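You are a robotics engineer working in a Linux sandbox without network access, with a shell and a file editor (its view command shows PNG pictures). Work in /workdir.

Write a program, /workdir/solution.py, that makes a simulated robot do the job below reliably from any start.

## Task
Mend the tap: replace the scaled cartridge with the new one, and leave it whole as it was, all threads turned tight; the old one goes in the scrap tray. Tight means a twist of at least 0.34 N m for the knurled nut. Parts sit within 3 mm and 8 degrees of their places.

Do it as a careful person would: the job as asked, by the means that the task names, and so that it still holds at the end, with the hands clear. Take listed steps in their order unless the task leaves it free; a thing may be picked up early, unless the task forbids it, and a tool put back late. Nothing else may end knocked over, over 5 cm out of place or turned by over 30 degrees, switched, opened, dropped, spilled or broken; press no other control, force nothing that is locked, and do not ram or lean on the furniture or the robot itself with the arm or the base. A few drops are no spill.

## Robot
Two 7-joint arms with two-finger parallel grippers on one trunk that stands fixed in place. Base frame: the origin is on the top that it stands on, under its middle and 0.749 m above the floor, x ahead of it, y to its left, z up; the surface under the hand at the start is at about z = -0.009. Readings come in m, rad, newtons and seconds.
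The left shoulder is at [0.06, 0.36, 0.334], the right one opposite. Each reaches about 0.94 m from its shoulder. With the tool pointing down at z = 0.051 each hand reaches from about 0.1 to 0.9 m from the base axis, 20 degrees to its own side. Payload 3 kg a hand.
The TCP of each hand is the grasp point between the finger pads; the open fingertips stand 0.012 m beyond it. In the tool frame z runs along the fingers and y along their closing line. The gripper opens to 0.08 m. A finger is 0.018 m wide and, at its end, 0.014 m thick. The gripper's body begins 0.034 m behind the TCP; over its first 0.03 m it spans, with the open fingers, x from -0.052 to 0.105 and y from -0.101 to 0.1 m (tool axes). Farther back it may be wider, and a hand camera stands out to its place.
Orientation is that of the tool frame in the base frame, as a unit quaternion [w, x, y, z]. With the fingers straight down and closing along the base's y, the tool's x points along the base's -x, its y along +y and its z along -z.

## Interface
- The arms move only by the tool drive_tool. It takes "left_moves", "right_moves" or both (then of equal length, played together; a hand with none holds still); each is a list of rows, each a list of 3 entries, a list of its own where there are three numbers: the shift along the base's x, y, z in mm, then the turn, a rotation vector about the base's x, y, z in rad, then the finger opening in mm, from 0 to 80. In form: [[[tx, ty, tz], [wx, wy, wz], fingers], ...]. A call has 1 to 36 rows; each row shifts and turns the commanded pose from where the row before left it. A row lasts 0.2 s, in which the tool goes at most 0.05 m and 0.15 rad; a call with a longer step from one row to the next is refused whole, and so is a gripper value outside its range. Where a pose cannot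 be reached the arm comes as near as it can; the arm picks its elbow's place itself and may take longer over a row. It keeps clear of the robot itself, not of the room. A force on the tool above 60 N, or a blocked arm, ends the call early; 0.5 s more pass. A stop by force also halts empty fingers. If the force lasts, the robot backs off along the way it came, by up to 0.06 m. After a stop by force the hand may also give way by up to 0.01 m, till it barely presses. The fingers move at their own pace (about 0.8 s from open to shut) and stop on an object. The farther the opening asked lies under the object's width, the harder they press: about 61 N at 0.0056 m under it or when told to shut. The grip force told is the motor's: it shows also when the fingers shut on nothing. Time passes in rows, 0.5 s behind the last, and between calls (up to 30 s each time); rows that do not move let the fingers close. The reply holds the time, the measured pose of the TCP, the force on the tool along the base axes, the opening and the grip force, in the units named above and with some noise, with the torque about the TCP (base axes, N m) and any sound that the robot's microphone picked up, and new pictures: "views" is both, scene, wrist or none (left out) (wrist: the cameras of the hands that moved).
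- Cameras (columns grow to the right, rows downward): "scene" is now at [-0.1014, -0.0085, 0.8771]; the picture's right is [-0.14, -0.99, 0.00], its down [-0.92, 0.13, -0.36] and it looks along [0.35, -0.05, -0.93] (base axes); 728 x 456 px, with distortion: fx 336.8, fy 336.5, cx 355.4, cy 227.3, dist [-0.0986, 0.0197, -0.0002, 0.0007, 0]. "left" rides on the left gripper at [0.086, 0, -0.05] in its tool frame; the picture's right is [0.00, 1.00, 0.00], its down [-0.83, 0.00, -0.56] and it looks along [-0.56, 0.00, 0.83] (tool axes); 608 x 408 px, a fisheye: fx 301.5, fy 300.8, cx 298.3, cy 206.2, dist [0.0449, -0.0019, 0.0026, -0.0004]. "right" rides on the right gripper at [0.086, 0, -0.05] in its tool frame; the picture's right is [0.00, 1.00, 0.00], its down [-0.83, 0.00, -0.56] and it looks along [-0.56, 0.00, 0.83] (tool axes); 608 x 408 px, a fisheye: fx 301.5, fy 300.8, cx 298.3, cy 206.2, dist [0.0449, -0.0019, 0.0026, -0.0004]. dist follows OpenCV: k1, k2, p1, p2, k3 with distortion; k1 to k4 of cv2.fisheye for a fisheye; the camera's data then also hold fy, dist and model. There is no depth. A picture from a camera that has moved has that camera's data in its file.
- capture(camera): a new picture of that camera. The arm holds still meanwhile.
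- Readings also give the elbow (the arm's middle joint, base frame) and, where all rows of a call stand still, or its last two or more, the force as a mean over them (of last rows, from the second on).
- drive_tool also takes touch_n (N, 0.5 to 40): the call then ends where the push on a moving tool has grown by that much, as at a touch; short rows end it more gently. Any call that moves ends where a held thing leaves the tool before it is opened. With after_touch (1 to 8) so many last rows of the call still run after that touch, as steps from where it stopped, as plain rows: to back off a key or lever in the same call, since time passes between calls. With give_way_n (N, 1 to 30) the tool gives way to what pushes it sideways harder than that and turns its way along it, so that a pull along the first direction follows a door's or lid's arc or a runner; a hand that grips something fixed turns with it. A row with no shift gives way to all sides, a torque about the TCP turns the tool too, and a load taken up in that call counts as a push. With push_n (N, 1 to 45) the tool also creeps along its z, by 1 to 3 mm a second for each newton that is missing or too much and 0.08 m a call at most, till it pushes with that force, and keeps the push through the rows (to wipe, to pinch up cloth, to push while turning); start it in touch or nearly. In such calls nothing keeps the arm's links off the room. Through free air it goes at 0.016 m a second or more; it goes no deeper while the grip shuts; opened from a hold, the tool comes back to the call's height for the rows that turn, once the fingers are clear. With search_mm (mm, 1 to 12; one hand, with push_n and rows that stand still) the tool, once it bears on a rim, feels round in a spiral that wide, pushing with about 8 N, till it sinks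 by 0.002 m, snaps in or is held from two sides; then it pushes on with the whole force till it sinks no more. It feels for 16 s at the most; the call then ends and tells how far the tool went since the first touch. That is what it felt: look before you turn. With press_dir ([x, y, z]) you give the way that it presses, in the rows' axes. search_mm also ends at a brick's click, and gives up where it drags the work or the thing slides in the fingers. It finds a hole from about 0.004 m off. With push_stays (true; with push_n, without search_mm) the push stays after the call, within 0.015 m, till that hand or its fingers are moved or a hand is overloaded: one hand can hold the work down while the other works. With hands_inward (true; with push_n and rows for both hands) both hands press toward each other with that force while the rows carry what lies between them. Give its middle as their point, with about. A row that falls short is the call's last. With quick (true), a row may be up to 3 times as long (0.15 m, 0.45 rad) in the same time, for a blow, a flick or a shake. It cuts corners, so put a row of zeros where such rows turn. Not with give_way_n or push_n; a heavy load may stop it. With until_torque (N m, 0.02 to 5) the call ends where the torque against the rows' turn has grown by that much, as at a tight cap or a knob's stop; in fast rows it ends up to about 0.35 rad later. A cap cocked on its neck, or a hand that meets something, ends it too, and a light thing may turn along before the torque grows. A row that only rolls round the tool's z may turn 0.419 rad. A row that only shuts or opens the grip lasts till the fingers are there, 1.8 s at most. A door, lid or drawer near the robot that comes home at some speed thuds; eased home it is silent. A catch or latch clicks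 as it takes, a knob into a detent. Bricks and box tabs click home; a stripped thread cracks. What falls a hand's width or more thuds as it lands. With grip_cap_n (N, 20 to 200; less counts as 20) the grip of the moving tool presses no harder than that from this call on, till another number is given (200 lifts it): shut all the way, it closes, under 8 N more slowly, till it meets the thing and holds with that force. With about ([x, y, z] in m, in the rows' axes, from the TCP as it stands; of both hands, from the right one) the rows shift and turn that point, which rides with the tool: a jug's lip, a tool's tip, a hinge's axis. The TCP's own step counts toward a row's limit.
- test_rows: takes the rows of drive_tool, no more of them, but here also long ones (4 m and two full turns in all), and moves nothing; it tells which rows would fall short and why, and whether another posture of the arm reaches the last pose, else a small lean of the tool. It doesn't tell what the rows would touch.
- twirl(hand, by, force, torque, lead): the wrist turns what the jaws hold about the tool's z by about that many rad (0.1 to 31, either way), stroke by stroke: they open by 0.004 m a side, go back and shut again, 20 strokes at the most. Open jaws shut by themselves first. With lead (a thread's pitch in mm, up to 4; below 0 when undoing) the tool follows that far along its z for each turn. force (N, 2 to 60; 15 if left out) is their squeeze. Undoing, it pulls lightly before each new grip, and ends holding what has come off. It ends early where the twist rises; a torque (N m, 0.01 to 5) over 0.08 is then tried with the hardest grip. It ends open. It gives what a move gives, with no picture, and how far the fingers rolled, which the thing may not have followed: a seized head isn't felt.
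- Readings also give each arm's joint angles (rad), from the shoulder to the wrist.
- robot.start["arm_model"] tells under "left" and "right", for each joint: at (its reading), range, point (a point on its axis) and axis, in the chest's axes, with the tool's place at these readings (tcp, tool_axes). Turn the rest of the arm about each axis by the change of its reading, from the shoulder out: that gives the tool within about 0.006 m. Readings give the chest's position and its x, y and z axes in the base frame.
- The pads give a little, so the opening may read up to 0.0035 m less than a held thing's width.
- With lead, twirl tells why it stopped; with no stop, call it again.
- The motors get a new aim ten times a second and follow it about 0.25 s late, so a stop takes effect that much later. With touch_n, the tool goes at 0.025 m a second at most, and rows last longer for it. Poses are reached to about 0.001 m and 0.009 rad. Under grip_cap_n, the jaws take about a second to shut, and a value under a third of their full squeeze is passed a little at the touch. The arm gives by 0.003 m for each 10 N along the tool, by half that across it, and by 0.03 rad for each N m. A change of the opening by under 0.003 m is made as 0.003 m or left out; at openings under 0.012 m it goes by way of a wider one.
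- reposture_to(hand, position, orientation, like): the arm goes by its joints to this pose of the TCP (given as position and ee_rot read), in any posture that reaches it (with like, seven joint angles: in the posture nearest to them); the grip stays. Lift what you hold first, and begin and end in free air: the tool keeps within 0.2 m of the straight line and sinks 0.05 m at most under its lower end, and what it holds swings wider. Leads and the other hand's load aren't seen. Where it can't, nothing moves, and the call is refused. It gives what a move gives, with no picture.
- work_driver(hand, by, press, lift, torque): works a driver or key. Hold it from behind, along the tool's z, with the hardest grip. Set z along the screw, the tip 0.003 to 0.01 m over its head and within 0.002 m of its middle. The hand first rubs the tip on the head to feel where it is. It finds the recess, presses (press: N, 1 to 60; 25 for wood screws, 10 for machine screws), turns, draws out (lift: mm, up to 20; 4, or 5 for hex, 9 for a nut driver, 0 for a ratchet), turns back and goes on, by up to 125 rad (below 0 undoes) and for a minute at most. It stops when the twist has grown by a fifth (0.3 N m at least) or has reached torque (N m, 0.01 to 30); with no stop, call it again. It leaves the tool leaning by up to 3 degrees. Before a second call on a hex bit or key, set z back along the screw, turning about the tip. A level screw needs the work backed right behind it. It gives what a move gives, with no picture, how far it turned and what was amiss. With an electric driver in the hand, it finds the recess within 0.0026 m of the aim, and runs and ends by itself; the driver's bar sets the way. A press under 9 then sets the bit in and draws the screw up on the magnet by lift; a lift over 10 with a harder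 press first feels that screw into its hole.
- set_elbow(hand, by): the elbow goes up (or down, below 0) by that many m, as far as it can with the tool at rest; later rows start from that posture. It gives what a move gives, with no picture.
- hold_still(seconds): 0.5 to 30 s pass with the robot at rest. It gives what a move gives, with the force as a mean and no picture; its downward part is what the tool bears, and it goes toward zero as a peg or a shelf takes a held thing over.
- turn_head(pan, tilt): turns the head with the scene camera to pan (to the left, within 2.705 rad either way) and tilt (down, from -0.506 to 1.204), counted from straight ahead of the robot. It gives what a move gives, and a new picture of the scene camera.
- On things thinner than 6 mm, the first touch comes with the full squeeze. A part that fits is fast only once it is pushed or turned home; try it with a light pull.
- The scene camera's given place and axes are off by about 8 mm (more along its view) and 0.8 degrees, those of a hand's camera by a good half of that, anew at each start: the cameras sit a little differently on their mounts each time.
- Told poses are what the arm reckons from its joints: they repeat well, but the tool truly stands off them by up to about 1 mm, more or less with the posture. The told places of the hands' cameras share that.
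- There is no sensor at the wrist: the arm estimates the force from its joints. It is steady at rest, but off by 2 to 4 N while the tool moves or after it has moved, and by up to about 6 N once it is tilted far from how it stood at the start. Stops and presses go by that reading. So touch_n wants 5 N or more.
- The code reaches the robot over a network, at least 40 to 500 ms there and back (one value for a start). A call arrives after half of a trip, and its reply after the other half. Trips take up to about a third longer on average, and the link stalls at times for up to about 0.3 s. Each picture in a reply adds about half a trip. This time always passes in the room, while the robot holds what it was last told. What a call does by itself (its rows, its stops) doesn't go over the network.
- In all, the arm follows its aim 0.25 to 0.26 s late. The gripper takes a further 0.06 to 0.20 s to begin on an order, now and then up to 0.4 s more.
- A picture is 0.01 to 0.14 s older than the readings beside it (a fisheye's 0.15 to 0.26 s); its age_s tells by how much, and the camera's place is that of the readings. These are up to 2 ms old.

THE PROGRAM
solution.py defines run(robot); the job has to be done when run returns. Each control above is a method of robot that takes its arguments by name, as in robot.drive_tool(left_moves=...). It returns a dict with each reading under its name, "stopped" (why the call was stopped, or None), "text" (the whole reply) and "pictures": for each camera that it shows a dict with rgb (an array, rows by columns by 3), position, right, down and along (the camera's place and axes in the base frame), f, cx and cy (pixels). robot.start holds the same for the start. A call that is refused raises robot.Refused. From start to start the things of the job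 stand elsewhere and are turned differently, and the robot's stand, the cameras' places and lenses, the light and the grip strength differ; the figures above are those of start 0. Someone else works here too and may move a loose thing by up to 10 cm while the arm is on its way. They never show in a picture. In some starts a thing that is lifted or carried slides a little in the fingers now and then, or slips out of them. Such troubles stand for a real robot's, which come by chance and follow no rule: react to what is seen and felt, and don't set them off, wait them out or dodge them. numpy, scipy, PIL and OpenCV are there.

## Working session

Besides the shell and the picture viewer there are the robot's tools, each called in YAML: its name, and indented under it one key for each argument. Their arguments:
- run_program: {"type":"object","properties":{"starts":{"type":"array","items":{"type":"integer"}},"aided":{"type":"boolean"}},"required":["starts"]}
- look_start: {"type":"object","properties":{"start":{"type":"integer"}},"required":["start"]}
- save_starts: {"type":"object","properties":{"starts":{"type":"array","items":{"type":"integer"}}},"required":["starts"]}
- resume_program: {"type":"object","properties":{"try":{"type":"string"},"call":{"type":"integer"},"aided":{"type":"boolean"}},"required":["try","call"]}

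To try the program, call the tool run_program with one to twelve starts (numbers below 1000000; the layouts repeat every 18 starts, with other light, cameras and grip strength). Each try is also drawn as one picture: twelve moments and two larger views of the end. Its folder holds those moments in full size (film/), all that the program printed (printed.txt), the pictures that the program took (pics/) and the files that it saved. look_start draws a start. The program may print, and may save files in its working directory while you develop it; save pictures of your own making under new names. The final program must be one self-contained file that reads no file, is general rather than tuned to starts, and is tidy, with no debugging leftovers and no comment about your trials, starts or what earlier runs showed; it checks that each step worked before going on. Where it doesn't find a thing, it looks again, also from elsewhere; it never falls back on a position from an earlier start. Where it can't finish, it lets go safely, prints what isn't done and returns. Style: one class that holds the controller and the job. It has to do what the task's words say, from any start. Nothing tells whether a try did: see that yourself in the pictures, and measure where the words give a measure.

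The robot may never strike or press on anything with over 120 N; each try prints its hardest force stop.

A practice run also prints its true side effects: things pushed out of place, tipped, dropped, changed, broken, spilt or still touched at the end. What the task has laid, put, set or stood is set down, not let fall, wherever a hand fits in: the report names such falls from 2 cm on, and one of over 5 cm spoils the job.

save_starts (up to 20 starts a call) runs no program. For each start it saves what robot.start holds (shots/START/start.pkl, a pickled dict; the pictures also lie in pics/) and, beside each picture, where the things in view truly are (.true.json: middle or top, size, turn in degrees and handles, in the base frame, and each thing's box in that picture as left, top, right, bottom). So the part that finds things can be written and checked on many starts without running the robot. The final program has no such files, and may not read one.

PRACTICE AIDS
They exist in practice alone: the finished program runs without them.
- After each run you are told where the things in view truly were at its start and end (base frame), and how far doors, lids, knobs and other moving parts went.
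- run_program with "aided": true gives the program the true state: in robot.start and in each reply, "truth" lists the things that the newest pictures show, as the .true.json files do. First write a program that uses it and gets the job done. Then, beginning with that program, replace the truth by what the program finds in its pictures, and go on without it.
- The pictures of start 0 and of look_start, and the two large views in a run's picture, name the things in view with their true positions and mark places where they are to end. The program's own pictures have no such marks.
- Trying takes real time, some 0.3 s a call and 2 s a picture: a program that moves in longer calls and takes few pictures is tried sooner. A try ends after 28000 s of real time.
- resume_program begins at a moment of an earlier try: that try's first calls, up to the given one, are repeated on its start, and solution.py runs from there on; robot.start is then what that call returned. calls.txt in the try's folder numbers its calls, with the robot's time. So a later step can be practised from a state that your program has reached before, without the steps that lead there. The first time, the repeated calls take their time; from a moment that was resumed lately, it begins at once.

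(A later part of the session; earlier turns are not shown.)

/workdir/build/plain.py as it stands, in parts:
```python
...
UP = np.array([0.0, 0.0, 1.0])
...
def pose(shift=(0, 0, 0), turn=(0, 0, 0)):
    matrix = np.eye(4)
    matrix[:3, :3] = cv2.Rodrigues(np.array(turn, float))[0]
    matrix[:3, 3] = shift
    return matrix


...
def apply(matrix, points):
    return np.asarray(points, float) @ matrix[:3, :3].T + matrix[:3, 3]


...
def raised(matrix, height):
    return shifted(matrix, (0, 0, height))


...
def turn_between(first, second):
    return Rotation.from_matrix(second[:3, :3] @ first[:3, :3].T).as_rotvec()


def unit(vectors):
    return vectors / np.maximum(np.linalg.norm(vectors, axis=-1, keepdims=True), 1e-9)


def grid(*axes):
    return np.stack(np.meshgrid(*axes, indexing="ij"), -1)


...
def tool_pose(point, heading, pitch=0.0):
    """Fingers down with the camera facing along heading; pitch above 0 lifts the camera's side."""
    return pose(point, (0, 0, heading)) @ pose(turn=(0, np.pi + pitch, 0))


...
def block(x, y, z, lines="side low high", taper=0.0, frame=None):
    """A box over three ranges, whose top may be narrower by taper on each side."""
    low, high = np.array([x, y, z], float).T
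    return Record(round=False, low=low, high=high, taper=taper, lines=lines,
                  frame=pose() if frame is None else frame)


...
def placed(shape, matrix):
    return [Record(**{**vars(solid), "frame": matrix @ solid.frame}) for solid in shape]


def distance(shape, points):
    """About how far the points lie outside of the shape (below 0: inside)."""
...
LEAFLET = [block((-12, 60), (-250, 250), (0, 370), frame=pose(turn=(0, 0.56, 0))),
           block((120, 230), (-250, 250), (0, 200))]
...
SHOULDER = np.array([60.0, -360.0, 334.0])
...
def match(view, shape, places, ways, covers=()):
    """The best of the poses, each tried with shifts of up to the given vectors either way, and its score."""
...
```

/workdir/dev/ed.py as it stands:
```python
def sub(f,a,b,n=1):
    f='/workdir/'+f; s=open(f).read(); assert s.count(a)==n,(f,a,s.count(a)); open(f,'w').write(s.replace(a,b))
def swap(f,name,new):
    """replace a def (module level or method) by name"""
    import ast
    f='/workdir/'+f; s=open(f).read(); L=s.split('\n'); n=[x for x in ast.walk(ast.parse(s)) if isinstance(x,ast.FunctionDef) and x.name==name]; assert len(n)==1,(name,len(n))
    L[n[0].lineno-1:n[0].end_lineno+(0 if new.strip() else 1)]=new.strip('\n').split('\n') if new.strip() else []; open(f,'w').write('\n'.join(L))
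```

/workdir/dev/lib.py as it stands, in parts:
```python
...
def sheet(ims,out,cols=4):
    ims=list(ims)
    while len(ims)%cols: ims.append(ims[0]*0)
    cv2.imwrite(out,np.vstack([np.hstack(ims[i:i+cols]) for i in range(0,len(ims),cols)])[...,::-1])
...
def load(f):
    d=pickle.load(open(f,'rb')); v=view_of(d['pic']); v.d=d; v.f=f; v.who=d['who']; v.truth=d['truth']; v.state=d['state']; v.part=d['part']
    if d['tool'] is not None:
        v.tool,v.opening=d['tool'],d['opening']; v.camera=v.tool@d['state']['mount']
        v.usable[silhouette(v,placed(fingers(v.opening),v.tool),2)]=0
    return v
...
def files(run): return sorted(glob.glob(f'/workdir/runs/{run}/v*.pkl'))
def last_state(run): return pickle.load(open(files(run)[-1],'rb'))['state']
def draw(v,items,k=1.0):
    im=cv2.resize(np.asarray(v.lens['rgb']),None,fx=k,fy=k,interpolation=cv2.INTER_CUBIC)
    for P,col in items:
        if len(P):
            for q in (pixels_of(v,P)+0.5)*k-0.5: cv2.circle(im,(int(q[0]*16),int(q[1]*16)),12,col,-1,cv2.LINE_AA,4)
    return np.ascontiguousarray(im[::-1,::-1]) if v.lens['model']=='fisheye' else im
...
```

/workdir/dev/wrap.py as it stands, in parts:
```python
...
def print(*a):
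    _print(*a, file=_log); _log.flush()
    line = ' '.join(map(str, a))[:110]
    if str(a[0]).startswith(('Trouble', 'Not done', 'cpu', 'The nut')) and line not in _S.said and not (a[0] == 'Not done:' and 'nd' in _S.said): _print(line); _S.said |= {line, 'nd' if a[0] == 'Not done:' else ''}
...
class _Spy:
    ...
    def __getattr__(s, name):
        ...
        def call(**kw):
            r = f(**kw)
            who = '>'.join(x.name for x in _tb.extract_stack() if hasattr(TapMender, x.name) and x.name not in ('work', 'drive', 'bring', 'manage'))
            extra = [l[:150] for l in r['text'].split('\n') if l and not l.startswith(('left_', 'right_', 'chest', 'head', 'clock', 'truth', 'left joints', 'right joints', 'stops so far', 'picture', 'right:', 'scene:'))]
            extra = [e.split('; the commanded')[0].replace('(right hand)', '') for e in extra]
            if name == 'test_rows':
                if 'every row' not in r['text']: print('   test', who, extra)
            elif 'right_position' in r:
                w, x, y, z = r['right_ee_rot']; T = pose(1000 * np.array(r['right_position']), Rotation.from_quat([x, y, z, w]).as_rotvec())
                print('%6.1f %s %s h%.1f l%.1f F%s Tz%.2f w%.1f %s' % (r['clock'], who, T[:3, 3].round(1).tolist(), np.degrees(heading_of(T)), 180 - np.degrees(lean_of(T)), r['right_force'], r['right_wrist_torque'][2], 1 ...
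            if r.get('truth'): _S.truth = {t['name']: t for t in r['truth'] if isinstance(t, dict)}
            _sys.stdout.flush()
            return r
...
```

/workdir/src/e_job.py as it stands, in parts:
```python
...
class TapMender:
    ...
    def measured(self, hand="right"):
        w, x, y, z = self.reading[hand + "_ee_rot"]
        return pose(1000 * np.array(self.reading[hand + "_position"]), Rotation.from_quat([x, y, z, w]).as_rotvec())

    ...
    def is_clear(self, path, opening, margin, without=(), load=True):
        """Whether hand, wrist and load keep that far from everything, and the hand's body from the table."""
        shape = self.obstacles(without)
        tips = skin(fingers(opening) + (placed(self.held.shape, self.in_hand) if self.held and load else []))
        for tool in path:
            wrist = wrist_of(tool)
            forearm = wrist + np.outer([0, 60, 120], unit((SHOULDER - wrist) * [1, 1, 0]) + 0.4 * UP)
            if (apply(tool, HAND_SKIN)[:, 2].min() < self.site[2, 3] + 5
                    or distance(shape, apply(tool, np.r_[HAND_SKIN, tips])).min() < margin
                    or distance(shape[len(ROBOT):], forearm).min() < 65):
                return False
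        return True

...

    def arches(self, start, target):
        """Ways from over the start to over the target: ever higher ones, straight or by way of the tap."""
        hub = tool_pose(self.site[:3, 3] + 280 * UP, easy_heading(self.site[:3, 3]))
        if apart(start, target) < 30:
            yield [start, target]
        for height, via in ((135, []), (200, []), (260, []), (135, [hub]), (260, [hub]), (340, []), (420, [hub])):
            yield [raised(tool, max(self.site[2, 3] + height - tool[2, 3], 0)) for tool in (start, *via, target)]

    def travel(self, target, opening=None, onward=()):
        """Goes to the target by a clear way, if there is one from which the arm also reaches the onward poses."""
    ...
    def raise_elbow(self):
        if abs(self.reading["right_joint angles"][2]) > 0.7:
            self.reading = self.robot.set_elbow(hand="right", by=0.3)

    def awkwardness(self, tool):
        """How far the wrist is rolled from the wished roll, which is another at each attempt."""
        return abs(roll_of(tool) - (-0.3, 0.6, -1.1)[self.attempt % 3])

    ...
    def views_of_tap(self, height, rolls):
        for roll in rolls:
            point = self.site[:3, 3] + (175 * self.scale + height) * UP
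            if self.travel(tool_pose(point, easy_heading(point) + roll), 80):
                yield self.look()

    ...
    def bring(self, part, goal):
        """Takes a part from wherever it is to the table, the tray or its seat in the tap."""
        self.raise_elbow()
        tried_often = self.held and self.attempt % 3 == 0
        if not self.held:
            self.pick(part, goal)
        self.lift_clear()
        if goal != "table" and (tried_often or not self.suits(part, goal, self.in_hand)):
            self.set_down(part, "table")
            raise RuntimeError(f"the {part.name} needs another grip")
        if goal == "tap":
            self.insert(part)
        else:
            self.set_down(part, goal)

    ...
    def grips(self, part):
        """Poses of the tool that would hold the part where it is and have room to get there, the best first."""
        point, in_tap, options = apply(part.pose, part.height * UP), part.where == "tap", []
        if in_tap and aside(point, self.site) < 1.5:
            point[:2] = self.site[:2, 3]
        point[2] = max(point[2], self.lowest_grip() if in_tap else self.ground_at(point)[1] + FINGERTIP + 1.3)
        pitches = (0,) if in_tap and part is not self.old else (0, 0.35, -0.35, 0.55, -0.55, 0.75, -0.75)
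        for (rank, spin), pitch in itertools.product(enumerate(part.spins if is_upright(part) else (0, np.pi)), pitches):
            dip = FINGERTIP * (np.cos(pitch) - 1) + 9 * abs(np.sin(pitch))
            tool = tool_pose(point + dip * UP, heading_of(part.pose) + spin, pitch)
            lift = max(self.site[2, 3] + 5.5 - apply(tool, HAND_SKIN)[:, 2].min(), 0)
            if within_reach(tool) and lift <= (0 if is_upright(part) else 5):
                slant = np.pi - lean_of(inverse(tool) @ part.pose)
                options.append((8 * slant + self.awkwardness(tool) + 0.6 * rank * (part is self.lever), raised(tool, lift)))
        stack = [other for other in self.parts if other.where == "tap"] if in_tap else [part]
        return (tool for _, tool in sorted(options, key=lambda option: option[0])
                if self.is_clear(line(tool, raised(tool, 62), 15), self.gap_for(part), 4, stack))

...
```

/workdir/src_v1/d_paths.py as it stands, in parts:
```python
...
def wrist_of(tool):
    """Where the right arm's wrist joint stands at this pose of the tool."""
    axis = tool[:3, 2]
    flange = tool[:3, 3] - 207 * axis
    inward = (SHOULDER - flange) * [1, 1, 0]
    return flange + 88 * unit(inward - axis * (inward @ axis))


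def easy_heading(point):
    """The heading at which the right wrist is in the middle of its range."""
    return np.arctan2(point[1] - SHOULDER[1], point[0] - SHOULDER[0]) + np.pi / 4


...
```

resume_program:
  try: "033_start12"
  call: 169
  aided: true

```text
start 12: the program ran to its end; ended at 324 s after 7 calls; force stops 0; side effects: mt new is still touched; picture: runs/034_start12/film.png
truly, at the start (base frame, m): new cartridge middle [0.196, 0.177, 0.034], turned 42.0 degrees; tap lever middle [0.265, -0.001, 0.155], turned -91.0 degrees; dome cover middle [0.265, 0.034, 0.113], turned -91.0 degrees; scrap top [0.295, -0.147, -0.001], turned -68.0 degrees; mixer tap leaflet middle [0.557, -0.111, 0.122], turned -70.0 degrees; scrap tray middle [0.295, -0.147, 0.008], turned -68.0 degrees
truly, at the end (base frame, m): new cartridge middle [0.35, -0.036, 0.45], turned -180.0 degrees; scald stop ring middle [0.332, 0.272, -0.001], turned -80.0 degrees; tap lever middle [0.326, 0.155, 0.012], turned -41.0 degrees; knurled nut middle [0.413, -0.256, 0.009], turned 22.0 degrees; dome cover middle [0.396, 0.209, 0.018], turned -101.0 degrees; scaled cartridge middle [0.286, -0.141, 0.038], turned -100.0 degrees; scrap top [0.296, -0.146, -0.001], turned -68.0 degrees; mixer tap leaflet middle [0.557, -0.111, 0.122], turned -70.0 degrees
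[{'name': 'new cartridge', 'centre': [0.35, -0.036, 0.45], 'size': [0.035, 0.04, 0.079], 'yaw': -180.0, 'tilt': 90, 'foot_top_z': [0.429, 0.47]}, {'name': 'scald stop ring', 'centre': [0.332, 0.272, -0.001], 'size': [0.034, 0.034, 0.009], 'yaw': -80.0, 'tilt': 0, 'foot_top_z': [-0.005, 0.004]}, {'name': 'tap lever', 'centre': [0.326, 0.155, 0.012], 'size': [0.113, 0.044, 0.035], 'yaw': -41.0, 'tilt': 0, 'foot_top_z': [-0.005, 0.03]}, {'name': 'knurled nut', 'centre': [0.413, -0.256, 0.009], 'size': [0.048, 0.048, 0.028], 'yaw': 22.0, 'tilt': 0, 'foot_top_z': [-0.005, 0.023]}, {'name': 'dome cover', 'centre': [0.396, 0.209, 0.018], 'size': [0.053, 0.053, 0.047], 'yaw': -101.0, 'tilt': 0, 'foot_top_z': [-0.005, 0.041]}, {'name': 'scaled cartridge', 'centre': [0.286, -0.141, 0.038], 'size': [0.035, 0.04, 0.079], 'yaw': -100.0, 'tilt': 0, 'foot_top_z': [-0.001, 0.078]}, {'name': 'scrap', 'top': [0.296, -0.146, -0.001], 'size': [0.115, 0.088], 'yaw': -68.0}, {'name': 'mixer tap leaflet', 'centre': [0.557, -0.111, 0.122], 'size': [0.402, 0.185, 0.254], 'yaw': -70.0, 'tilt': 0, 'foot_top_z': [-0.005, 0.249]}]
[{'name': 'new cartridge', 'centre': [0.35, -0.037, 0.45], 'size': [0.035, 0.04, 0.079], 'yaw': -180.0, 'tilt': 90, 'foot_top_z': [0.429, 0.47]}, {'name': 'scald stop ring', 'centre': [0.332, 0.272, -0.001], 'size': [0.034, 0.034, 0.009], 'yaw': -80.0, 'tilt': 0, 'foot_top_z': [-0.005, 0.004]}, {'name': 'tap lever', 'centre': [0.326, 0.155, 0.012], 'size': [0.113, 0.044, 0.035], 'yaw': -41.0, 'tilt': 0, 'foot_top_z': [-0.005, 0.03]}, {'name': 'knurled nut', 'centre': [0.413, -0.256, 0.009], 'size': [0.048, 0.048, 0.028], 'yaw': 22.0, 'tilt': 0, 'foot_top_z': [-0.005, 0.023]}, {'name': 'dome cover', 'centre': [0.396, 0.209, 0.018], 'size': [0.053, 0.053, 0.047], 'yaw': -101.0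, 'tilt': 0, 'foot_top_z': [-0.005, 0.041]}, {'name': 'scaled cartridge', 'centre': [0.286, -0.141, 0.038], 'size': [0.035, 0.04, 0.079], 'yaw': -100.0, 'tilt': 0, 'foot_top_z': [-0.001, 0.078]}, {'name': 'scrap', 'top': [0.296, -0.146, -0.001], 'size': [0.115, 0.088], 'yaw': -68.0}, {'name': 'mixer tap leaflet', 'centre': [0.557, -0.111, 0.122], 'size': [0.402, 0.185, 0.254], 'yaw': -70.0, 'tilt': 0, 'foot_top_z': [-0.005, 0.249]}]
cpu 0 s, pictures 1
```

```bash
cd /workdir && cat > /tmp/a.py <<'EOF'
exec(open('dev/lib.py').read())
f=sorted(glob.glob('runs/034_start12/pics/*left.png'))[-1]
ims=[cv2.resize(cv2.imread(f)[::-1,::-1,::-1][60:360,154:454],None,fx=3,fy=3,interpolation=cv2.INTER_CUBIC)]
v=load('runs/034_start12/v000.pkl'); ims.append(cv2.resize(draw(v,[])[208:358,229:379],None,fx=6,fy=6,interpolation=cv2.INTER_CUBIC))
sheet(ims,'/tmp/a.png',2)
EOF
python3 /tmp/a.py
```

```text
(no output)
```

View /tmp/a.png

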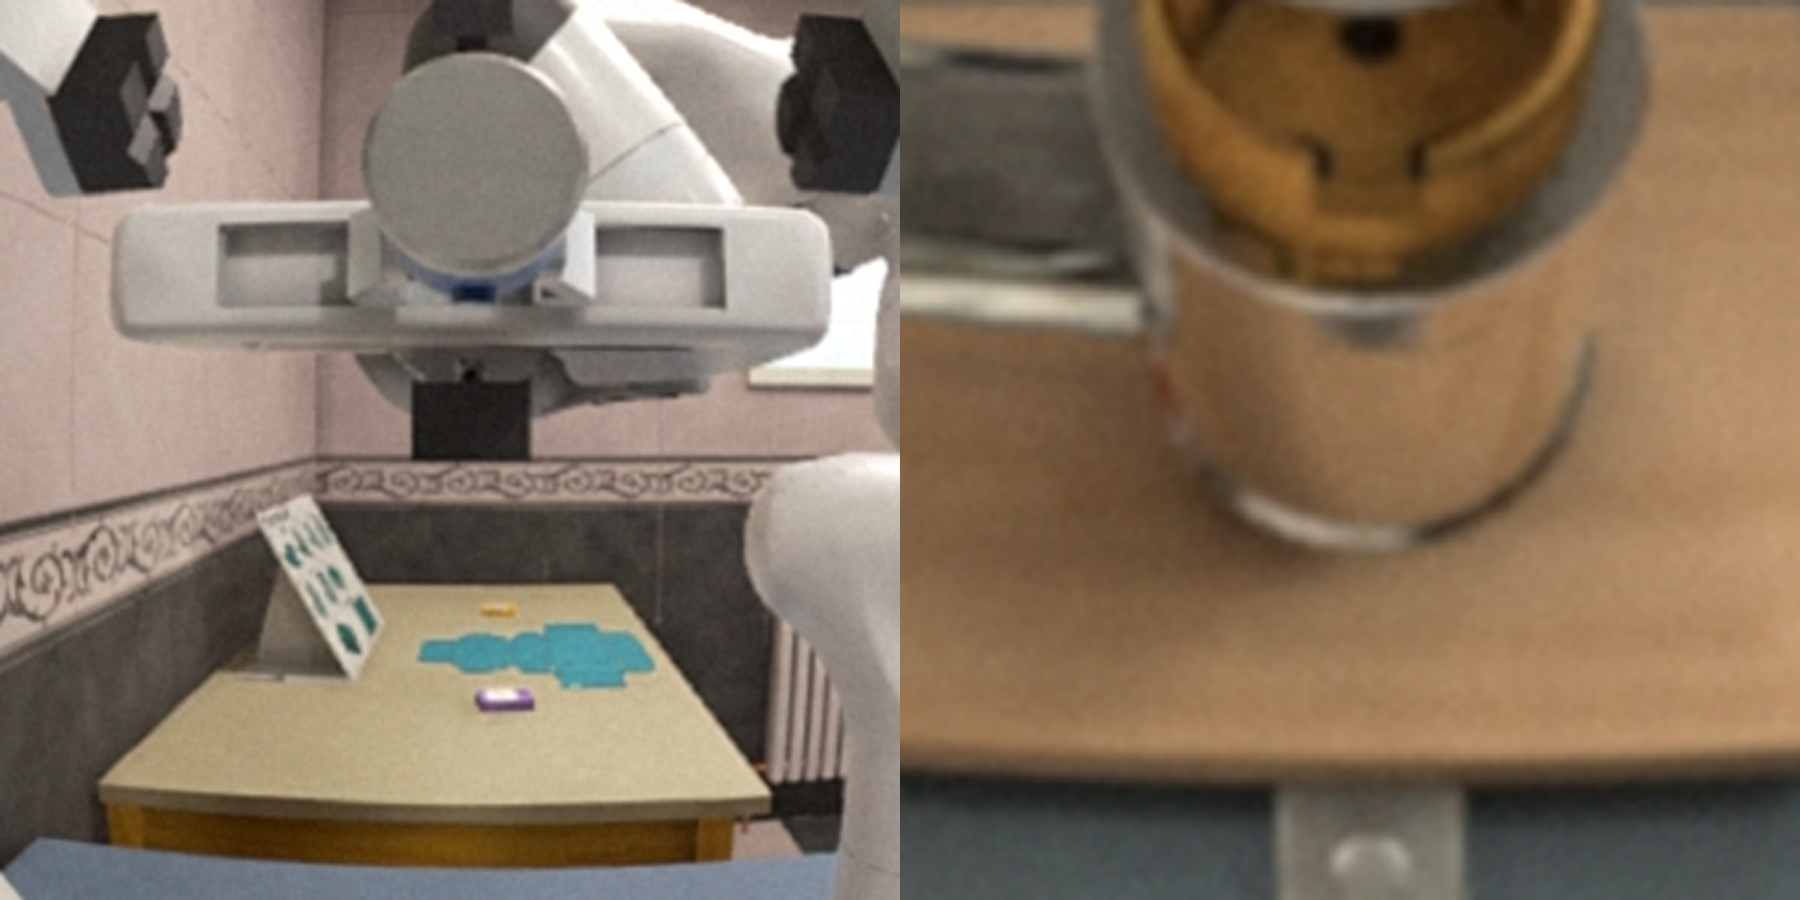

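```bash
cd /workdir
cat > /tmp/e.py <<'EOF'
exec(open('/workdir/dev/ed.py').read())
sub('src/d_paths.py','''def easy_heading''','''def forearm_of(tool):
    """Points inside the lower end of the right forearm, which bulges to the left."""
    wrist = wrist_of(tool)
    inward = unit((SHOULDER - wrist) * [1, 1, 0])
    return wrist + grid((0, 60, 120), (0, 75)).reshape(-1, 2) @ [inward + 0.4 * UP, np.cross(inward, UP)]


def easy_heading''')
sub('src/e_job.py','''            wrist = wrist_of(tool)
            forearm = wrist + np.outer([0, 60, 120], unit((SHOULDER - wrist) * [1, 1, 0]) + 0.4 * UP)
''','')
sub('src/e_job.py','forearm).min() < 65','forearm_of(tool)).min() < 70')
EOF
python3 /tmp/e.py
cat > dev/arm.py <<'EOF'
exec(open('dev/lib.py').read())
import re
DH=[(0,0,0),(0,0,-90),(0,316,90),(82.5,0,90),(-82.5,384,-90),(0,0,90),(88,0,90)]
S=pickle.load(open('shots/0/start.pkl','rb')); AM=S['arm_model']['right']
def fk(q):
    J=AM['joints'] if 'joints' in AM else None
    T=pose((0,0,334)); out=[]
    for j,a in zip(J,q):
        p=np.array(j['point'])*1000; ax=np.array(j['axis']); out.append((apply(T,p),T[:3,:3]@ax)); T=T@pose(p,ax*(a-j['at']))@pose(-p)
    return out,apply(T,np.array(AM['tcp'])*1000)
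if __name__=='__main__':
  for run in sorted(glob.glob('runs/'+sys.argv[1])):
    st=last_state(run[5:]); tr=pickle.load(open(files(run[5:])[1],'rb'))['truth'].get('mixer tap leaflet'); worst=[]
    if tr:
        W,D,H=np.array(tr['size'])*1000; L=pose(np.array(tr['centre'])*1000,(0,0,np.radians(tr['yaw']+90)))@pose((-D/2,0,-H/2))
        leaf=placed([block((0,3),(-W/2,W/2),(0,H/np.cos(.56)),frame=pose(turn=(0,.56,0)))],L)
    for l in open(run+'/log.txt'):
        m=re.match(r'\s*([\d.]+) (\S+) (\[.*?\]) h(\S+) l(\S+) .*\((\[.*?\]),',l)
        if not m or float(m[5])>2: continue
        q=eval(m[6]); o,t=fk(q); T=tool_pose(eval(m[3]),np.radians(float(m[4]))); w,ax=o[5]; F=forearm_of(T); ax=ax*np.sign(ax@(F[1]-F[0])); up=unit(o[3][0]-w)
        P=np.array([w,w+75*ax,w+100*up,w+100*up+75*ax])
        worst.append((np.linalg.norm(w-F[0]),np.linalg.norm(P[1]-F[1]),distance(leaf,P).min()-55 if tr else 0,distance(placed(LEAFLET,st['leaflet']),F).min()-70,q[2],float(m[1])))
    worst=np.array(worst); print(run,'wrist err, bulge err',worst[:,:2].max(0),'min true gap',worst[worst[:,2].argmin(),2:],'q3',worst[:,4].min(),worst[:,4].max())
EOF
python3 -c "
import pickle;print(pickle.load(open('/workdir/shots/0/start.pkl','rb'))['arm_model']['right'])"; python3 dev/arm.py '033*'; python3 dev/arm.py '025_start0'; grep -h raise_elbow runs/033*/log.txt | cut -c1-230 | head -30
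```

```text
{'at': [0.34592, -0.05882, 0.08849, 2.10103, 0.00576, 1.09903, 0.43127], 'range': [[-2.86234, 2.86234], [-1.72788, 1.72788], [-2.86234, 2.86234], [0.10472, 3.03687], [-2.86234, 2.86234], [-0.57596, 3.12414], [-3.64774, 2.07694]], 'point': [[0.06, -0.36, 0.0], [0.06, -0.36, 0.0], [0.0425, -0.3663, 0.3155], [0.1172, -0.3316, 0.3203], [0.4618, -0.1724, 0.2193], [0.4618, -0.1724, 0.2193], [0.5417, -0.1356, 0.1123]], 'axis': [[0.0, 0.0, 1.0], [-0.3391, 0.9408, 0.0], [-0.0553, -0.0199, 0.9983], [-0.4208, 0.9071, -0.0052], [0.8091, 0.3727, -0.4544], [-0.4185, 0.9082, -0.0001], [0.0002, -0.0001, -1.0]], 'slides': [False, False, False, False, False, False, False], 'tcp': [0.5417, -0.1356, 0.0123], 'tool_axes': [[-1.0, -0.0005, -0.0002], [-0.0005, 1.0, -0.0001], [0.0002, -0.0001, -1.0]]}
 287.5 raise_elbow [243.2, -201.7, 126.4] h80.1 l20.3 F[0.3, 0.3, -0.7] Tz0.31 w10.1 ([0.583, -0.33, 0.267, 3.018, -0.159, 0.749, -0.442], ['right hand out of reach, approached as far as the arm can: row 1'])
 128.4 raise_elbow [230.0, 120.8, 191.6] h-158.3 l0.3 F[0.7, -1.3, -1.2] Tz0.05 w80.0 ([0.426, 0.138, 0.803, 2.351, -0.159, 0.696, -2.175], ['right hand out of reach, approached as far as the arm can: row 1'])
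 259.8 raise_elbow [492.2, -159.4, 86.4] h62.2 l0.3 F[0.5, -0.7, -1.2] Tz0.02 w70.6 ([-2.253, -0.302, 2.731, 2.463, 0.307, 0.419, -0.874], ['right hand out of reach, approached as far as the arm can: row 1'])
 305.2 raise_elbow [199.4, -192.1, 127.2] h-160.2 l20.0 F[1.3, 1.3, -1.2] Tz-0.08 w33.8 ([0.035, -0.574, 0.955, 3.03, 0.764, 0.99, -3.253], ['right hand out of reach, approached as far as the arm can: row 1'])
 364.4 raise_elbow [238.6, 116.9, 201.9] h-175.0 l0.6 F[1.4, 0.2, -0.9] Tz0.02 w33.8 ([-1.077, -0.119, 2.29, 2.337, 0.141, 0.74, -2.119], ['right hand out of reach, approached as far as the arm can: row 1'])
 501.0 raise_elbow [230.1, 119.9, 186.0] h10.6 l0.0 F[1.1, -0.3, -1.2] Tz0.07 w70.6 ([-0.883, -0.206, 2.121, 2.347, 0.274, 0.705, 0.852], ['right hand out of reach, approached as far as the arm can: row 1'])
 539.1 raise_elbow [229.1, 120.5, 195.8] h93.7 l0.9 F[0.8, -0.1, -1.2] Tz0.11 w56.6 ([0.068, 0.209, 1.159, 2.353, -0.284, 0.71, -0.201], ['right hand out of reach, approached as far as the arm can: row 1'])
 593.5 raise_elbow [229.9, 120.6, 198.3] h113.7 l0.3 F[0.6, 0.7, -2.2] Tz0.12 w25.3 ([0.166, 0.175, 1.063, 2.34, -0.227, 0.733, -0.592], ['right hand out of reach, approached as far as the arm can: row 1'])
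 247.0 raise_elbow [413.2, -255.4, 85.5] h38.1 l0.5 F[-0.9, 0.8, -2.5] Tz0.20 w72.0 ([-0.531, 0.101, 0.754, 2.808, -0.246, 0.276, -0.206], ['right hand out of reach, approached as far as the arm can: row 1'])
 285.8 raise_elbow [285.9, -141.6, 123.6] h79.9 l0.5 F[1.2, -0.1, 0.8] Tz0.01 w33.8 ([0.26, -0.25, 0.623, 2.981, 0.363, 0.393, -0.866], ['right hand out of reach, approached as far as the arm can: row 1'])
 338.4 raise_elbow [269.4, 33.1, 202.1] h-179.2 l1.6 F[0.1, 0.6, -3.1] Tz0.00 w33.8 ([0.169, -0.147, 0.93, 2.546, 0.145, 0.703, -2.175], ['right hand out of reach, approached as far as the arm can: row 1'])
 459.5 raise_elbow [265.6, 32.5, 189.1] h95.6 l0.4 F[-0.7, 0.9, -2.5] Tz0.18 w72.5 ([-0.037, -0.164, 1.148, 2.567, 0.237, 0.654, -0.75], ['right hand out of reach, approached as far as the arm can: row 1'])
 499.3 raise_elbow [264.6, 34.6, 194.6] h89.6 l0.3 F[-2.2, -2.2, 0.6] Tz0.09 w58.2 ([0.522, -0.094, 0.579, 2.562, 0.079, 0.661, -0.527], ['right hand out of reach, approached as far as the arm can: row 1'])
 328.9 raise_elbow [252.8, -273.9, 130.7] h179.7 l19.9 F[0.4, -2.3, -0.4] Tz-0.13 w34.6 ([-0.497, -0.717, 1.094, 3.028, 0.855, 1.107, -3.41], ['right hand out of reach, approached as far as the arm can: row 1'])
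 379.0 raise_elbow [249.9, -26.5, 213.2] h170.8 l0.6 F[-0.3, -0.1, -0.4] Tz0.10 w34.6 ([0.785, -0.311, 0.286, 2.738, 0.119, 0.71, -2.012], ['right hand out of reach, approached as far as the arm can: row 1'])
 530.4 raise_elbow [250.2, -27.0, 197.5] h31.6 l0.2 F[-1.0, -0.2, -2.1] Tz0.07 w74.2 ([0.452, -0.318, 0.642, 2.744, 0.304, 0.681, 0.279], ['right hand out of reach, approached as far as the arm can: row 1'])
 408.5 raise_elbow [411.7, -463.7, 124.4] h9.9 l20.5 F[0.5, -0.3, -1.1] Tz-0.05 w33.7 ([-1.197, -0.105, 1.103, 2.829, 1.506, 0.18, -1.726], ['right hand out of reach, approached as far as the arm can: row 1'])
 457.1 raise_elbow [243.6, 50.2, 205.7] h95.7 l1.1 F[0.1, 0.5, -0.8] Tz-0.01 w33.7 ([0.178, -0.15, 0.984, 2.527, 0.176, 0.723, -0.648], ['right hand out of reach, approached as far as the arm can: row 1'])
 683.4 raise_elbow [244.9, 49.4, 188.8] h141.7 l57.5 F[0.1, -0.2, 0.6] Tz-0.11 w56.8 ([0.935, 0.305, 0.546, 2.213, -0.911, 1.517, -0.48], ['right hand out of reach, approached as far as the arm can: row 1'])
  46.0 raise_elbow [251.8, 126.8, 220.3] h-166.2 l0.2 F[0.1, 1.5, 1.4] Tz0.03 w80.0 ([0.468, 0.105, 0.731, 2.283, -0.099, 0.787, -2.117], ['right hand out of reach, approached as far as the arm can: row 1'])
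 138.4 raise_elbow [252.2, 126.3, 193.9] h-160.5 l0.5 F[-0.8, 1.9, 0.0] Tz0.07 w79.8 ([0.148, 0.25, 1.045, 2.299, -0.319, 0.737, -2.063], ['right hand out of reach, approached as far as the arm can: row 1'])
 282.2 raise_elbow [540.1, -286.8, 86.0] h41.1 l0.5 F[-0.1, 1.0, -0.3] Tz0.02 w71.8 ([-0.426, 0.347, 0.524, 2.423, -0.414, 0.456, -0.269], ['right hand out of reach, approached as far as the arm can: row 1'])
 323.7 raise_elbow [237.2, -150.8, 127.2] h60.0 l0.9 F[1.5, 1.9, 0.6] Tz0.07 w33.8 ([0.042, -0.607, 1.154, 3.032, 1.002, 0.668, -0.826], ['right hand out of reach, approached as far as the arm can: row 1'])
 379.1 raise_elbow [251.8, 124.7, 202.4] h92.6 l0.6 F[0.7, 1.0, -0.2] Tz0.20 w33.8 ([0.415, 0.154, 0.782, 2.295, -0.166, 0.754, -0.304], ['right hand out of reach, approached as far as the arm can: row 1'])
 558.8 raise_elbow [251.7, 125.8, 195.6] h93.9 l0.2 F[0.2, 0.6, 0.1] Tz0.06 w57.2 ([0.485, 0.161, 0.71, 2.3, -0.157, 0.728, -0.332], ['right hand out of reach, approached as far as the arm can: row 1'])
 603.6 raise_elbow [251.6, 126.5, 188.6] h93.3 l0.2 F[0.0, -0.4, -1.3] Tz0.17 w76.8 ([0.476, 0.18, 0.719, 2.302, -0.185, 0.716, -0.3], ['right hand out of reach, approached as far as the arm can: row 1'])Traceback (most recent call last):
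  File "/workdir/dev/arm.py", line 20, in <module>
    q=eval(m[6]); o,t=fk(q); T=tool_pose(eval(m[3]),np.radians(float(m[4]))); w,ax=o[5]; F=forearm_of(T); ax=ax*np.sign(ax@(F[1]-F[0])); up=unit(o[3][0]-w)
                      ~~^^^
  File "/workdir/dev/arm.py", line 8, in fk
    for j,a in zip(J,q):
               ~~~^^^^^
TypeError: 'NoneType' object is not iterable
Traceback (most recent call last):
  File "/workdir/dev/arm.py", line 20, in <module>
    q=eval(m[6]); o,t=fk(q); T=tool_pose(eval(m[3]),np.radians(float(m[4]))); w,ax=o[5]; F=forearm_of(T); ax=ax*np.sign(ax@(F[1]-F[0])); up=unit(o[3][0]-w)
                      ~~^^^
  File "/workdir/dev/arm.py", line 8, in fk
    for j,a in zip(J,q):
               ~~~^^^^^
TypeError: 'NoneType' object is not iterable
```

```bash
cd /workdir && python3 - <<'EOF'
exec(open('/workdir/dev/ed.py').read())
sub('dev/arm.py',"J=AM['joints'] if 'joints' in AM else None","J=[dict(point=p,axis=a,at=t) for p,a,t in zip(AM['point'],AM['axis'],AM['at'])]")
sub('dev/arm.py',"q[2],float(m[1])))","(o[3][0]-SHOULDER)@unit(F[1]-F[0]),float(m[1])))")
sub('dev/arm.py',"'q3'","'elbow left'")
EOF
python3 dev/arm.py '033*'; python3 dev/arm.py '025_start0'; grep -h 'travel\|elbow' runs/033_start11/log.txt | grep -v test | sed 's/F\[.*w[0-9.]* (//' | cut -c1-170; grep -c '   test' runs/033*/log.txt
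```

```text
runs/033_start10 wrist err, bulge err [34.27 45.41] min true gap [149.77 130.47 -67.32 644.  ] elbow left -85.76588786942946 57.30336139435862
runs/033_start11 wrist err, bulge err [60.29 78.48] min true gap [100.07 107.76 109.89 246.6 ] elbow left -138.3957318816207 109.88688069863684
runs/033_start12 wrist err, bulge err [34.91 45.21] min true gap [128.55 103.92 -45.34  97.1 ] elbow left -111.46967483896591 86.74285160316491
runs/033_start15 wrist err, bulge err [27.05 36.07] min true gap [ 12.68  -6.19  41.45 431.1 ] elbow left -78.3956786668319 59.681742533621154
runs/033_start16 wrist err, bulge err [60.03 78.51] min true gap [193.2  176.87 -26.84 162.  ] elbow left -70.93470669094569 202.84805256847744
runs/033_start6 wrist err, bulge err [61.73 80.93] min true gap [119.36  91.15   0.24 286.5 ] elbow left -51.7439171819052 231.7207577798167
runs/033_start9 wrist err, bulge err [60.78 80.71] min true gap [103.73  58.75 -13.21 110.5 ] elbow left -136.7477756234439 167.34998692741735
runs/025_start0 wrist err, bulge err [45.54 59.34] min true gap [ 33.45   0.04  -1.45 104.  ] elbow left -74.2874956504367 141.85874111076515
  14.8 survey>measure_whole_tap>views_of_tap>travel [240.7, 115.8, 260.4] h16.8 l0.1 [0.845, -0.028, 0.363, 2.299, 0.012, 0.867, 0.908], [])
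  25.9 survey>measure_whole_tap>views_of_tap>travel [232.2, 121.8, 217.2] h64.2 l0.2 [0.843, 0.058, 0.386, 2.325, -0.031, 0.766, 0.131], [])
  29.9 survey>measure_whole_tap>views_of_tap>travel [229.9, 119.8, 219.3] h132.8 l0.2 [0.796, 0.047, 0.436, 2.334, -0.031, 0.768, -1.063], [])
  33.8 survey>measure_whole_tap>views_of_tap>travel [229.6, 120.7, 219.1] h-164.3 l0.4 [0.754, 0.049, 0.476, 2.334, -0.024, 0.764, -2.171], [])
  41.5 pick>approach>go_above>travel [229.5, 120.5, 216.4] h93.7 l0.3 [0.792, 0.056, 0.44, 2.332, -0.031, 0.763, -0.382], [])
  56.2 set_down>carry_over>travel [300.6, -63.2, 73.0] h79.9 l1.6 [0.658, 0.147, 0.188, 2.768, -0.244, 0.227, -0.311], [])
  58.3 set_down>travel [299.8, -63.4, 62.0] h79.9 l1.5 [0.672, 0.187, 0.162, 2.766, -0.288, 0.182, -0.279], [])
  86.4 pick>approach>go_above>travel [229.9, 121.4, 187.2] h93.7 l0.3 [0.719, 0.122, 0.511, 2.351, -0.101, 0.682, -0.328], [])
 102.7 set_down>carry_over>travel [348.4, 1.5, 89.8] h20.2 l0.9 [0.559, 0.251, 0.309, 2.508, -0.204, 0.415, 0.695], [])
 104.8 set_down>travel [348.6, -0.3, 80.8] h19.7 l0.5 [0.564, 0.276, 0.295, 2.513, -0.218, 0.382, 0.709], [])
 119.1 measure_open_tap>views_of_tap>travel [229.9, 120.5, 192.1] h23.8 l0.1 [0.686, 0.11, 0.543, 2.351, -0.086, 0.698, 0.876], [])
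 125.5 measure_open_tap>views_of_tap>travel [230.4, 120.8, 191.7] h-158.3 l0.3 [0.426, 0.138, 0.803, 2.349, -0.159, 0.696, -2.176], [])
 128.4 raise_elbow [230.0, 120.8, 191.6] h-158.3 l0.3 [0.426, 0.138, 0.803, 2.351, -0.159, 0.696, -2.175], ['right hand out of reach, approached as far as the arm can: ro
 133.3 pick>approach>go_above>travel [230.7, 120.7, 195.7] h93.6 l0.2 [0.585, 0.11, 0.644, 2.347, -0.105, 0.709, -0.33], [])
 149.3 set_down>carry_over>travel [396.8, -159.7, 69.9] h59.7 l0.3 [0.237, 0.178, 0.257, 2.733, -0.173, 0.244, -0.386], [])
 151.3 set_down>travel [396.1, -159.5, 59.6] h60.3 l0.9 [0.244, 0.216, 0.243, 2.723, -0.194, 0.229, -0.382], [])
 166.5 pick>approach>go_above>travel [230.1, 120.5, 187.6] h94.0 l0.1 [0.539, 0.136, 0.689, 2.349, -0.136, 0.693, -0.311], [])
 244.5 set_down>carry_over>travel [492.0, -160.9, 84.6] h62.7 l0.4 [-1.81, -0.428, 2.332, 2.436, 0.672, 0.496, -1.136], [])
 246.6 set_down>travel [492.4, -160.0, 74.1] h62.3 l0.5 [-1.841, -0.459, 2.368, 2.421, 0.712, 0.496, -1.157], [])
 259.8 raise_elbow [492.2, -159.4, 86.4] h62.2 l0.3 [-2.253, -0.302, 2.731, 2.463, 0.307, 0.419, -0.874], ['right hand out of reach, approached as far as the arm can: row
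 264.6 pick>approach>go_above>travel [230.4, 120.0, 208.4] h94.2 l19.7 [-1.185, 0.01, 2.429, 2.545, 0.408, 0.311, -0.773], [])
 267.7 pick>approach>go_above>travel [229.6, 122.8, 207.5] h93.9 l20.1 [-1.155, -0.307, 2.391, 2.065, 0.08, 1.178, -0.457], [])
 270.7 pick>approach>go_above>travel [231.0, 120.1, 209.3] h94.3 l20.4 [-1.08, 0.016, 2.327, 2.55, 0.421, 0.295, -0.787], [])
 287.8 set_down>carry_over>travel [198.1, -191.8, 127.1] h-160.2 l19.9 [0.035, -0.583, 0.965, 3.032, 0.777, 0.995, -3.257], [])
 290.8 set_down>travel [198.7, -192.1, 116.1] h-160.2 l19.8 [0.009, -0.522, 0.995, 3.033, 0.78, 0.93, -3.257], [])
 305.2 raise_elbow [199.4, -192.1, 127.2] h-160.2 l20.0 [0.035, -0.574, 0.955, 3.03, 0.764, 0.99, -3.253], ['right hand out of reach, approached as far as the arm can: ro
 314.7 pick>approach>go_above>travel [323.9, 233.5, 123.4] h13.0 l0.0 [-1.445, -0.674, 2.539, 1.805, 0.503, 0.822, 0.616], [])
 319.1 pick>approach>go_above>travel [317.0, 233.9, 122.1] h99.6 l0.2 [-1.515, -0.639, 2.632, 1.819, 0.422, 0.794, -0.838], [])
 334.8 insert>carry_over>travel [229.7, 119.8, 184.7] h-176.6 l0.1 [-1.218, -0.14, 2.452, 2.356, 0.141, 0.682, -2.072], [])
 364.4 raise_elbow [238.6, 116.9, 201.9] h-175.0 l0.6 [-1.077, -0.119, 2.29, 2.337, 0.141, 0.74, -2.119], ['right hand out of reach, approached as far as the arm can: row
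 370.4 pick>approach>go_above>travel [490.8, -160.0, 84.4] h60.3 l0.3 [-1.826, -0.419, 2.346, 2.438, 0.651, 0.496, -1.075], [])
 386.2 insert>carry_over>travel [229.7, 121.7, 202.7] h94.1 l0.6 [-1.101, -0.108, 2.335, 2.342, 0.105, 0.721, -0.483], [])
 501.0 raise_elbow [230.1, 119.9, 186.0] h10.6 l0.0 [-0.883, -0.206, 2.121, 2.347, 0.274, 0.705, 0.852], ['right hand out of reach, approached as far as the arm can: row 
 505.6 pick>approach>go_above>travel [396.1, -159.2, 72.5] h59.9 l0.3 [-0.724, 0.431, 1.066, 2.66, -0.977, 0.454, 0.183], [])
 521.0 insert>carry_over>travel [229.3, 120.9, 189.7] h93.7 l0.4 [-0.075, 0.407, 1.309, 2.318, -0.56, 0.801, -0.009], [])
 539.1 raise_elbow [229.1, 120.5, 195.8] h93.7 l0.9 [0.068, 0.209, 1.159, 2.353, -0.284, 0.71, -0.201], ['right hand out of reach, approached as far as the arm can: row 1
 542.4 pick>approach>go_above>travel [347.8, 1.4, 93.5] h39.8 l0.4 [0.113, 0.312, 0.714, 2.501, -0.476, 0.452, 0.543], [])
 557.9 insert>carry_over>travel [230.0, 121.2, 211.0] h113.7 l0.1 [0.113, 0.136, 1.119, 2.335, -0.182, 0.75, -0.623], [])
 593.5 raise_elbow [229.9, 120.6, 198.3] h113.7 l0.3 [0.166, 0.175, 1.063, 2.34, -0.227, 0.733, -0.592], ['right hand out of reach, approached as far as the arm can: row 
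 596.7 pick>approach>go_above>travel [301.6, -61.8, 75.3] h90.4 l0.3 [0.028, 0.204, 0.744, 2.742, -0.525, 0.284, -0.307], [])
 612.1 insert>carry_over>travel [229.3, 120.7, 190.5] h93.7 l0.2 [0.075, 0.25, 1.154, 2.339, -0.346, 0.731, -0.157], [])
runs/033_start10/log.txt:0
runs/033_start11/log.txt:7
runs/033_start12/log.txt:0
runs/033_start15/log.txt:0
runs/033_start16/log.txt:2
runs/033_start6/log.txt:14
runs/033_start9/log.txt:5
```

```bash
cd /workdir && cat > /tmp/e.py <<'EOF'
exec(open('/workdir/dev/ed.py').read())
f='src/e_job.py'
swap(f,'raise_elbow','''
    def straighten_arm(self):
        """If the elbow has drifted aside, sets it back in line, with the empty hand high over the tap."""
        if not self.held and abs(self.reading["right_joint angles"][2]) > 0.9 and self.travel(self.hub(380)):
            _, _, _, elbow, _, wrist, roll = self.reading["right_joint angles"]
            self.reading = self.robot.reposture_to(
                hand="right", position=self.reading["right_position"], orientation=self.reading["right_ee_rot"],
                like=[float(bearing_of(self.site[:3, 3])), 0, 0, elbow, 0, wrist, roll])
''')
sub(f,'self.raise_elbow()','self.straighten_arm()')
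sub(f,'''    def arches(''','''    def hub(self, height, roll=0.0):
        """The pose of the tool that high over the table on the tap's axis."""
        return tool_pose(self.site[:3, 3] + height * UP, easy_heading(self.site[:3, 3]) + roll)

    def arches(''')
sub(f,'''        hub = tool_pose(self.site[:3, 3] + 280 * UP, easy_heading(self.site[:3, 3]))
''','''        hub = self.hub(280)
''')
sub(f,'''            point = self.site[:3, 3] + (175 * self.scale + height) * UP
            if self.travel(tool_pose(point, easy_heading(point) + roll), 80):
''','''            if self.travel(self.hub(175 * self.scale + height, roll), 80):
''')
sub(f,'''                options.append((8 * slant + self.awkwardness(tool) + 0.6 * rank * (part is self.lever), raised(tool, lift)))
''','''                change = np.linalg.norm(turn_between(self.measured(), tool))
                cost = 8 * slant + self.awkwardness(tool) + 0.5 * change + rank * (part is self.lever)
                options.append((cost, raised(tool, lift)))
''')
swap('src/d_paths.py','easy_heading','''
def bearing_of(point):
    return np.arctan2(point[1] - SHOULDER[1], point[0] - SHOULDER[0])


def easy_heading(point):
    """The heading at which the right wrist is in the middle of its range."""
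    return bearing_of(point) + np.pi / 4
''')
sub('dev/wrap.py',"'elbow' not in who","'straighten' not in who")
sub('dev/wrap.py',"            if r.get('truth'):","            for e in extra:\n                if name != 'test_rows' and ('leant' in e or 'limit' in e or 'thud' in e or 'blocked' in e): print('Trouble* %.0f' % r['clock'], who[-30:], e)\n            if r.get('truth'):")
EOF
python3 /tmp/e.py; ./mk; grep -h '   test' runs/033*/log.txt | cut -c1-250 | head -30; grep -h -B8 'things stand' runs/033_start10/log.txt runs/025_start0/log.txt | cut -c1-200
```

```text
1422 build/plain.py
   test pick>approach>go_above>travel>can_follow ['right hand would fall short: row 17 (row 17: the arm would meet the other arm; short by 0.01 m and 0.035 rad; another posture of the arm reaches the l']
   test pick>approach>go_above>travel>can_follow ['right hand would fall short: row 20 (row 20: the arm would meet the other arm; short by 0.025 m and 0.105 rad; another posture of the arm reaches the ']
   test pick>approach>go_above>travel>can_follow ['right hand would fall short: row 24 (row 24: the arm would meet the other arm; short by 0.028 m and 0.0 rad; another posture of the arm reaches the la']
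   test pick>approach>go_above>travel>can_follow ['right hand would fall short: row 21 (row 21: the arm would meet the other arm; short by 0.027 m and 0.035 rad; another posture of the arm reaches the ']
   test pick>approach>go_above>travel>can_follow ["right hand would fall short: row 19 (row 19: the arm would meet the robot's body; short by 0.011 m and 0.052 rad; another posture of the arm reaches t"]
   test pick>approach>go_above>travel>can_follow ['right hand would fall short: row 29 (row 29: the arm would meet the other arm; short by 0.031 m and 0.0 rad; another posture of the arm reaches the la']
   test pick>approach>go_above>travel>can_follow ["right hand would fall short: row 19 (row 19: the arm would meet the robot's body; short by 0.011 m and 0.052 rad; another posture of the arm reaches t"]
   test pick>approach>go_above>travel>can_follow ["right hand would fall short: row 13 (row 13: the arm would meet the robot's body; short by 0.022 m and 0.052 rad; another posture of the arm reaches t"]
   test pick>approach>go_above>travel>can_follow ["right hand would fall short: row 15 (row 15: the arm would meet the robot's body; short by 0.034 m and 0.087 rad; another posture of the arm reaches t"]
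   test pick>approach>go_above>travel>can_follow ['right hand would fall short: row 3, 4, 6, 7 (row 3: the arm would meet the other arm; short by 0.001 m and 0.07 rad; no clear posture reaches the last']
   test pick>approach>go_above>travel>can_follow ['right hand would fall short: row 5, 6, 10, 11 (row 5: the arm would meet the other arm; short by 0.0 m and 0.087 rad; no clear posture reaches the las']
   test pick>approach>go_above>travel>can_follow ['right hand would fall short: row 6, 7, 8 (row 6: the arm would meet the other arm; short by 0.0 m and 0.052 rad; no clear posture reaches the last pos']
   test pick>approach>go_above>travel>can_follow ['right hand would fall short: row 4, 5, 7, 8, 9 (row 4: the arm would meet the other arm; short by 0.017 m and 0.0 rad; no clear posture reaches the la']
   test pick>approach>go_above>travel>can_follow ['right hand would fall short: row 4, 5, 6, 7, 8, 10, 11, 12 (row 4: the arm would meet the other arm; short by 0.009 m and 0.0 rad; no clear posture re']
   test pick>approach>go_above>travel>can_follow ['right hand would fall short: row 4, 5, 6, 7, 8, 9, 10, 11, 12, 13, 14, 15, 16, 17, 18, 19, 20, 21, 22, 23, 24, 25, 26, 27, 28, 29, 30, 31, 32, 33, 34,']
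   test pick>approach>go_above>travel>can_follow ['right hand would fall short: row 3, 4, 6, 7 (row 3: the arm would meet the other arm; short by 0.001 m and 0.07 rad; no clear posture reaches the last']
   test pick>approach>go_above>travel>can_follow ['right hand would fall short: row 5, 6, 10, 11 (row 5: the arm would meet the other arm; short by 0.0 m and 0.087 rad; no clear posture reaches the las']
   test pick>approach>go_above>travel>can_follow ['right hand would fall short: row 6, 7, 8 (row 6: the arm would meet the other arm; short by 0.0 m and 0.052 rad; no clear posture reaches the last pos']
   test pick>approach>go_above>travel>can_follow ['right hand would fall short: row 4, 5, 7, 8, 9 (row 4: the arm would meet the other arm; short by 0.017 m and 0.0 rad; no clear posture reaches the la']
   test pick>approach>go_above>travel>can_follow ['right hand would fall short: row 4, 5, 6, 7, 8, 10, 11, 12 (row 4: the arm would meet the other arm; short by 0.009 m and 0.0 rad; no clear posture re']
   test pick>approach>go_above>travel>can_follow ['right hand would fall short: row 4, 5, 6, 7, 8, 9, 10, 11, 12, 13, 14, 15, 16, 17, 18, 19, 20, 21, 22, 23, 24, 25, 26, 27, 28, 29, 30, 31, 32, 33, 34,']
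   test set_down>carry_over>travel>can_follow ['right hand would fall short: row 17, 18, 19, 20, 21, 22, 23, 24, 25, 26, 27, 28, 29, 30, 31, 32, 33, 34, 35 (row 17: joint 4 at its end (1 is at the s']
   test set_down>carry_over>travel>can_follow ['right hand would fall short: row 5, 6, 7, 18, 19, 20, 21, 22, 23, 24, 25, 26, 27, 28, 29, 30, 31, 32, 33, 34, 35 (row 5: the arm would meet the other ']
   test pick>approach>go_above>travel>can_follow ['right hand would fall short: row 13, 15 (row 13: the arm would meet the other arm; short by 0.012 m and 0.035 rad; another posture of the arm reaches ']
   test pick>approach>go_above>travel>can_follow ['right hand would fall short: row 15, 18, 19, 20, 22, 23 (row 15: the arm would meet the other arm; short by 0.029 m and 0.105 rad; another posture of ']
   test pick>approach>go_above>travel>can_follow ['right hand would fall short: row 20, 21, 22, 23, 25, 26 (row 20: the arm would meet the other arm; short by 0.025 m and 0.0 rad; another posture of th']
   test pick>approach>go_above>travel>can_follow ['right hand would fall short: row 17, 19 (row 17: the arm would meet the other arm; short by 0.028 m and 0.07 rad; another posture of the arm reaches t']
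   test pick>approach>go_above>travel>can_follow ['right hand would fall short: row 21, 22, 23, 24, 26, 27 (row 21: the arm would meet the other arm; short by 0.028 m and 0.0 rad; another posture of th']
   fit v30 old cartridge 0.52 [242.6, -202.7, 58.7, -100.1, 0.2] ('TRUE', [0.243, -0.202, 0.097], 0.057, -100.0, 0)
   match v30 old cartridge 0.51 [242.5, -202.7, 58.6, -100.1, 0.2]
   fit v30 old cartridge 0.53 [242.6, -202.7, 58.8, -100.1, 0.2] ('TRUE', [0.243, -0.202, 0.097], 0.057, -100.0, 0)
   match v30 old cartridge 0.53 [243.0, -200.3, 54.6, -100.1, 12.1]
   fit v30 old cartridge 0.38 [243.0, -201.4, 56.2, -100.0, 11.5] ('TRUE', [0.243, -0.202, 0.097], 0.057, -100.0, 0)
   GRIP old cartridge moved [-0.  0.  0.] turned [0. 0. 0.]
   match v30 ? 0.64 [252.0, -212.7, -4.4, -53.0, 0.0]
   match v30 ? 0.55 [253.7, -209.3, -4.4, -49.0, 0.0]
Trouble: things stand otherwise than thought where the old cartridge was to go
--
   fit v26 old cartridge 0.45 [277.4, -249.4, 56.4, -40.1, 0.2] ('TRUE', [0.277, -0.249, 0.093], 0.055, -40.0, 1)
   match v26 old cartridge 0.48 [277.4, -249.7, 56.4, -40.1, 0.2]
   fit v26 old cartridge 0.53 [277.2, -249.2, 55.7, -40.1, 0.2] ('TRUE', [0.277, -0.249, 0.093], 0.055, -40.0, 1)
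   match v26 old cartridge 0.53 [277.8, -250.1, 55.2, -40.1, 3.2]
   fit v26 old cartridge 0.65 [277.3, -249.3, 55.4, -40.2, 3.2] ('TRUE', [0.277, -0.249, 0.093], 0.055, -40.0, 1)
   GRIP old cartridge moved [ 0. -0.  0.] turned [ 0. -0.  0.]
   match v26 ? 0.64 [284.0, -256.0, -9.7, 79.0, 0.0]
   match v26 ? 0.66 [282.6, -260.3, -9.7, 79.0, 0.0]
Trouble: things stand otherwise than thought where the old cartridge was to go
```

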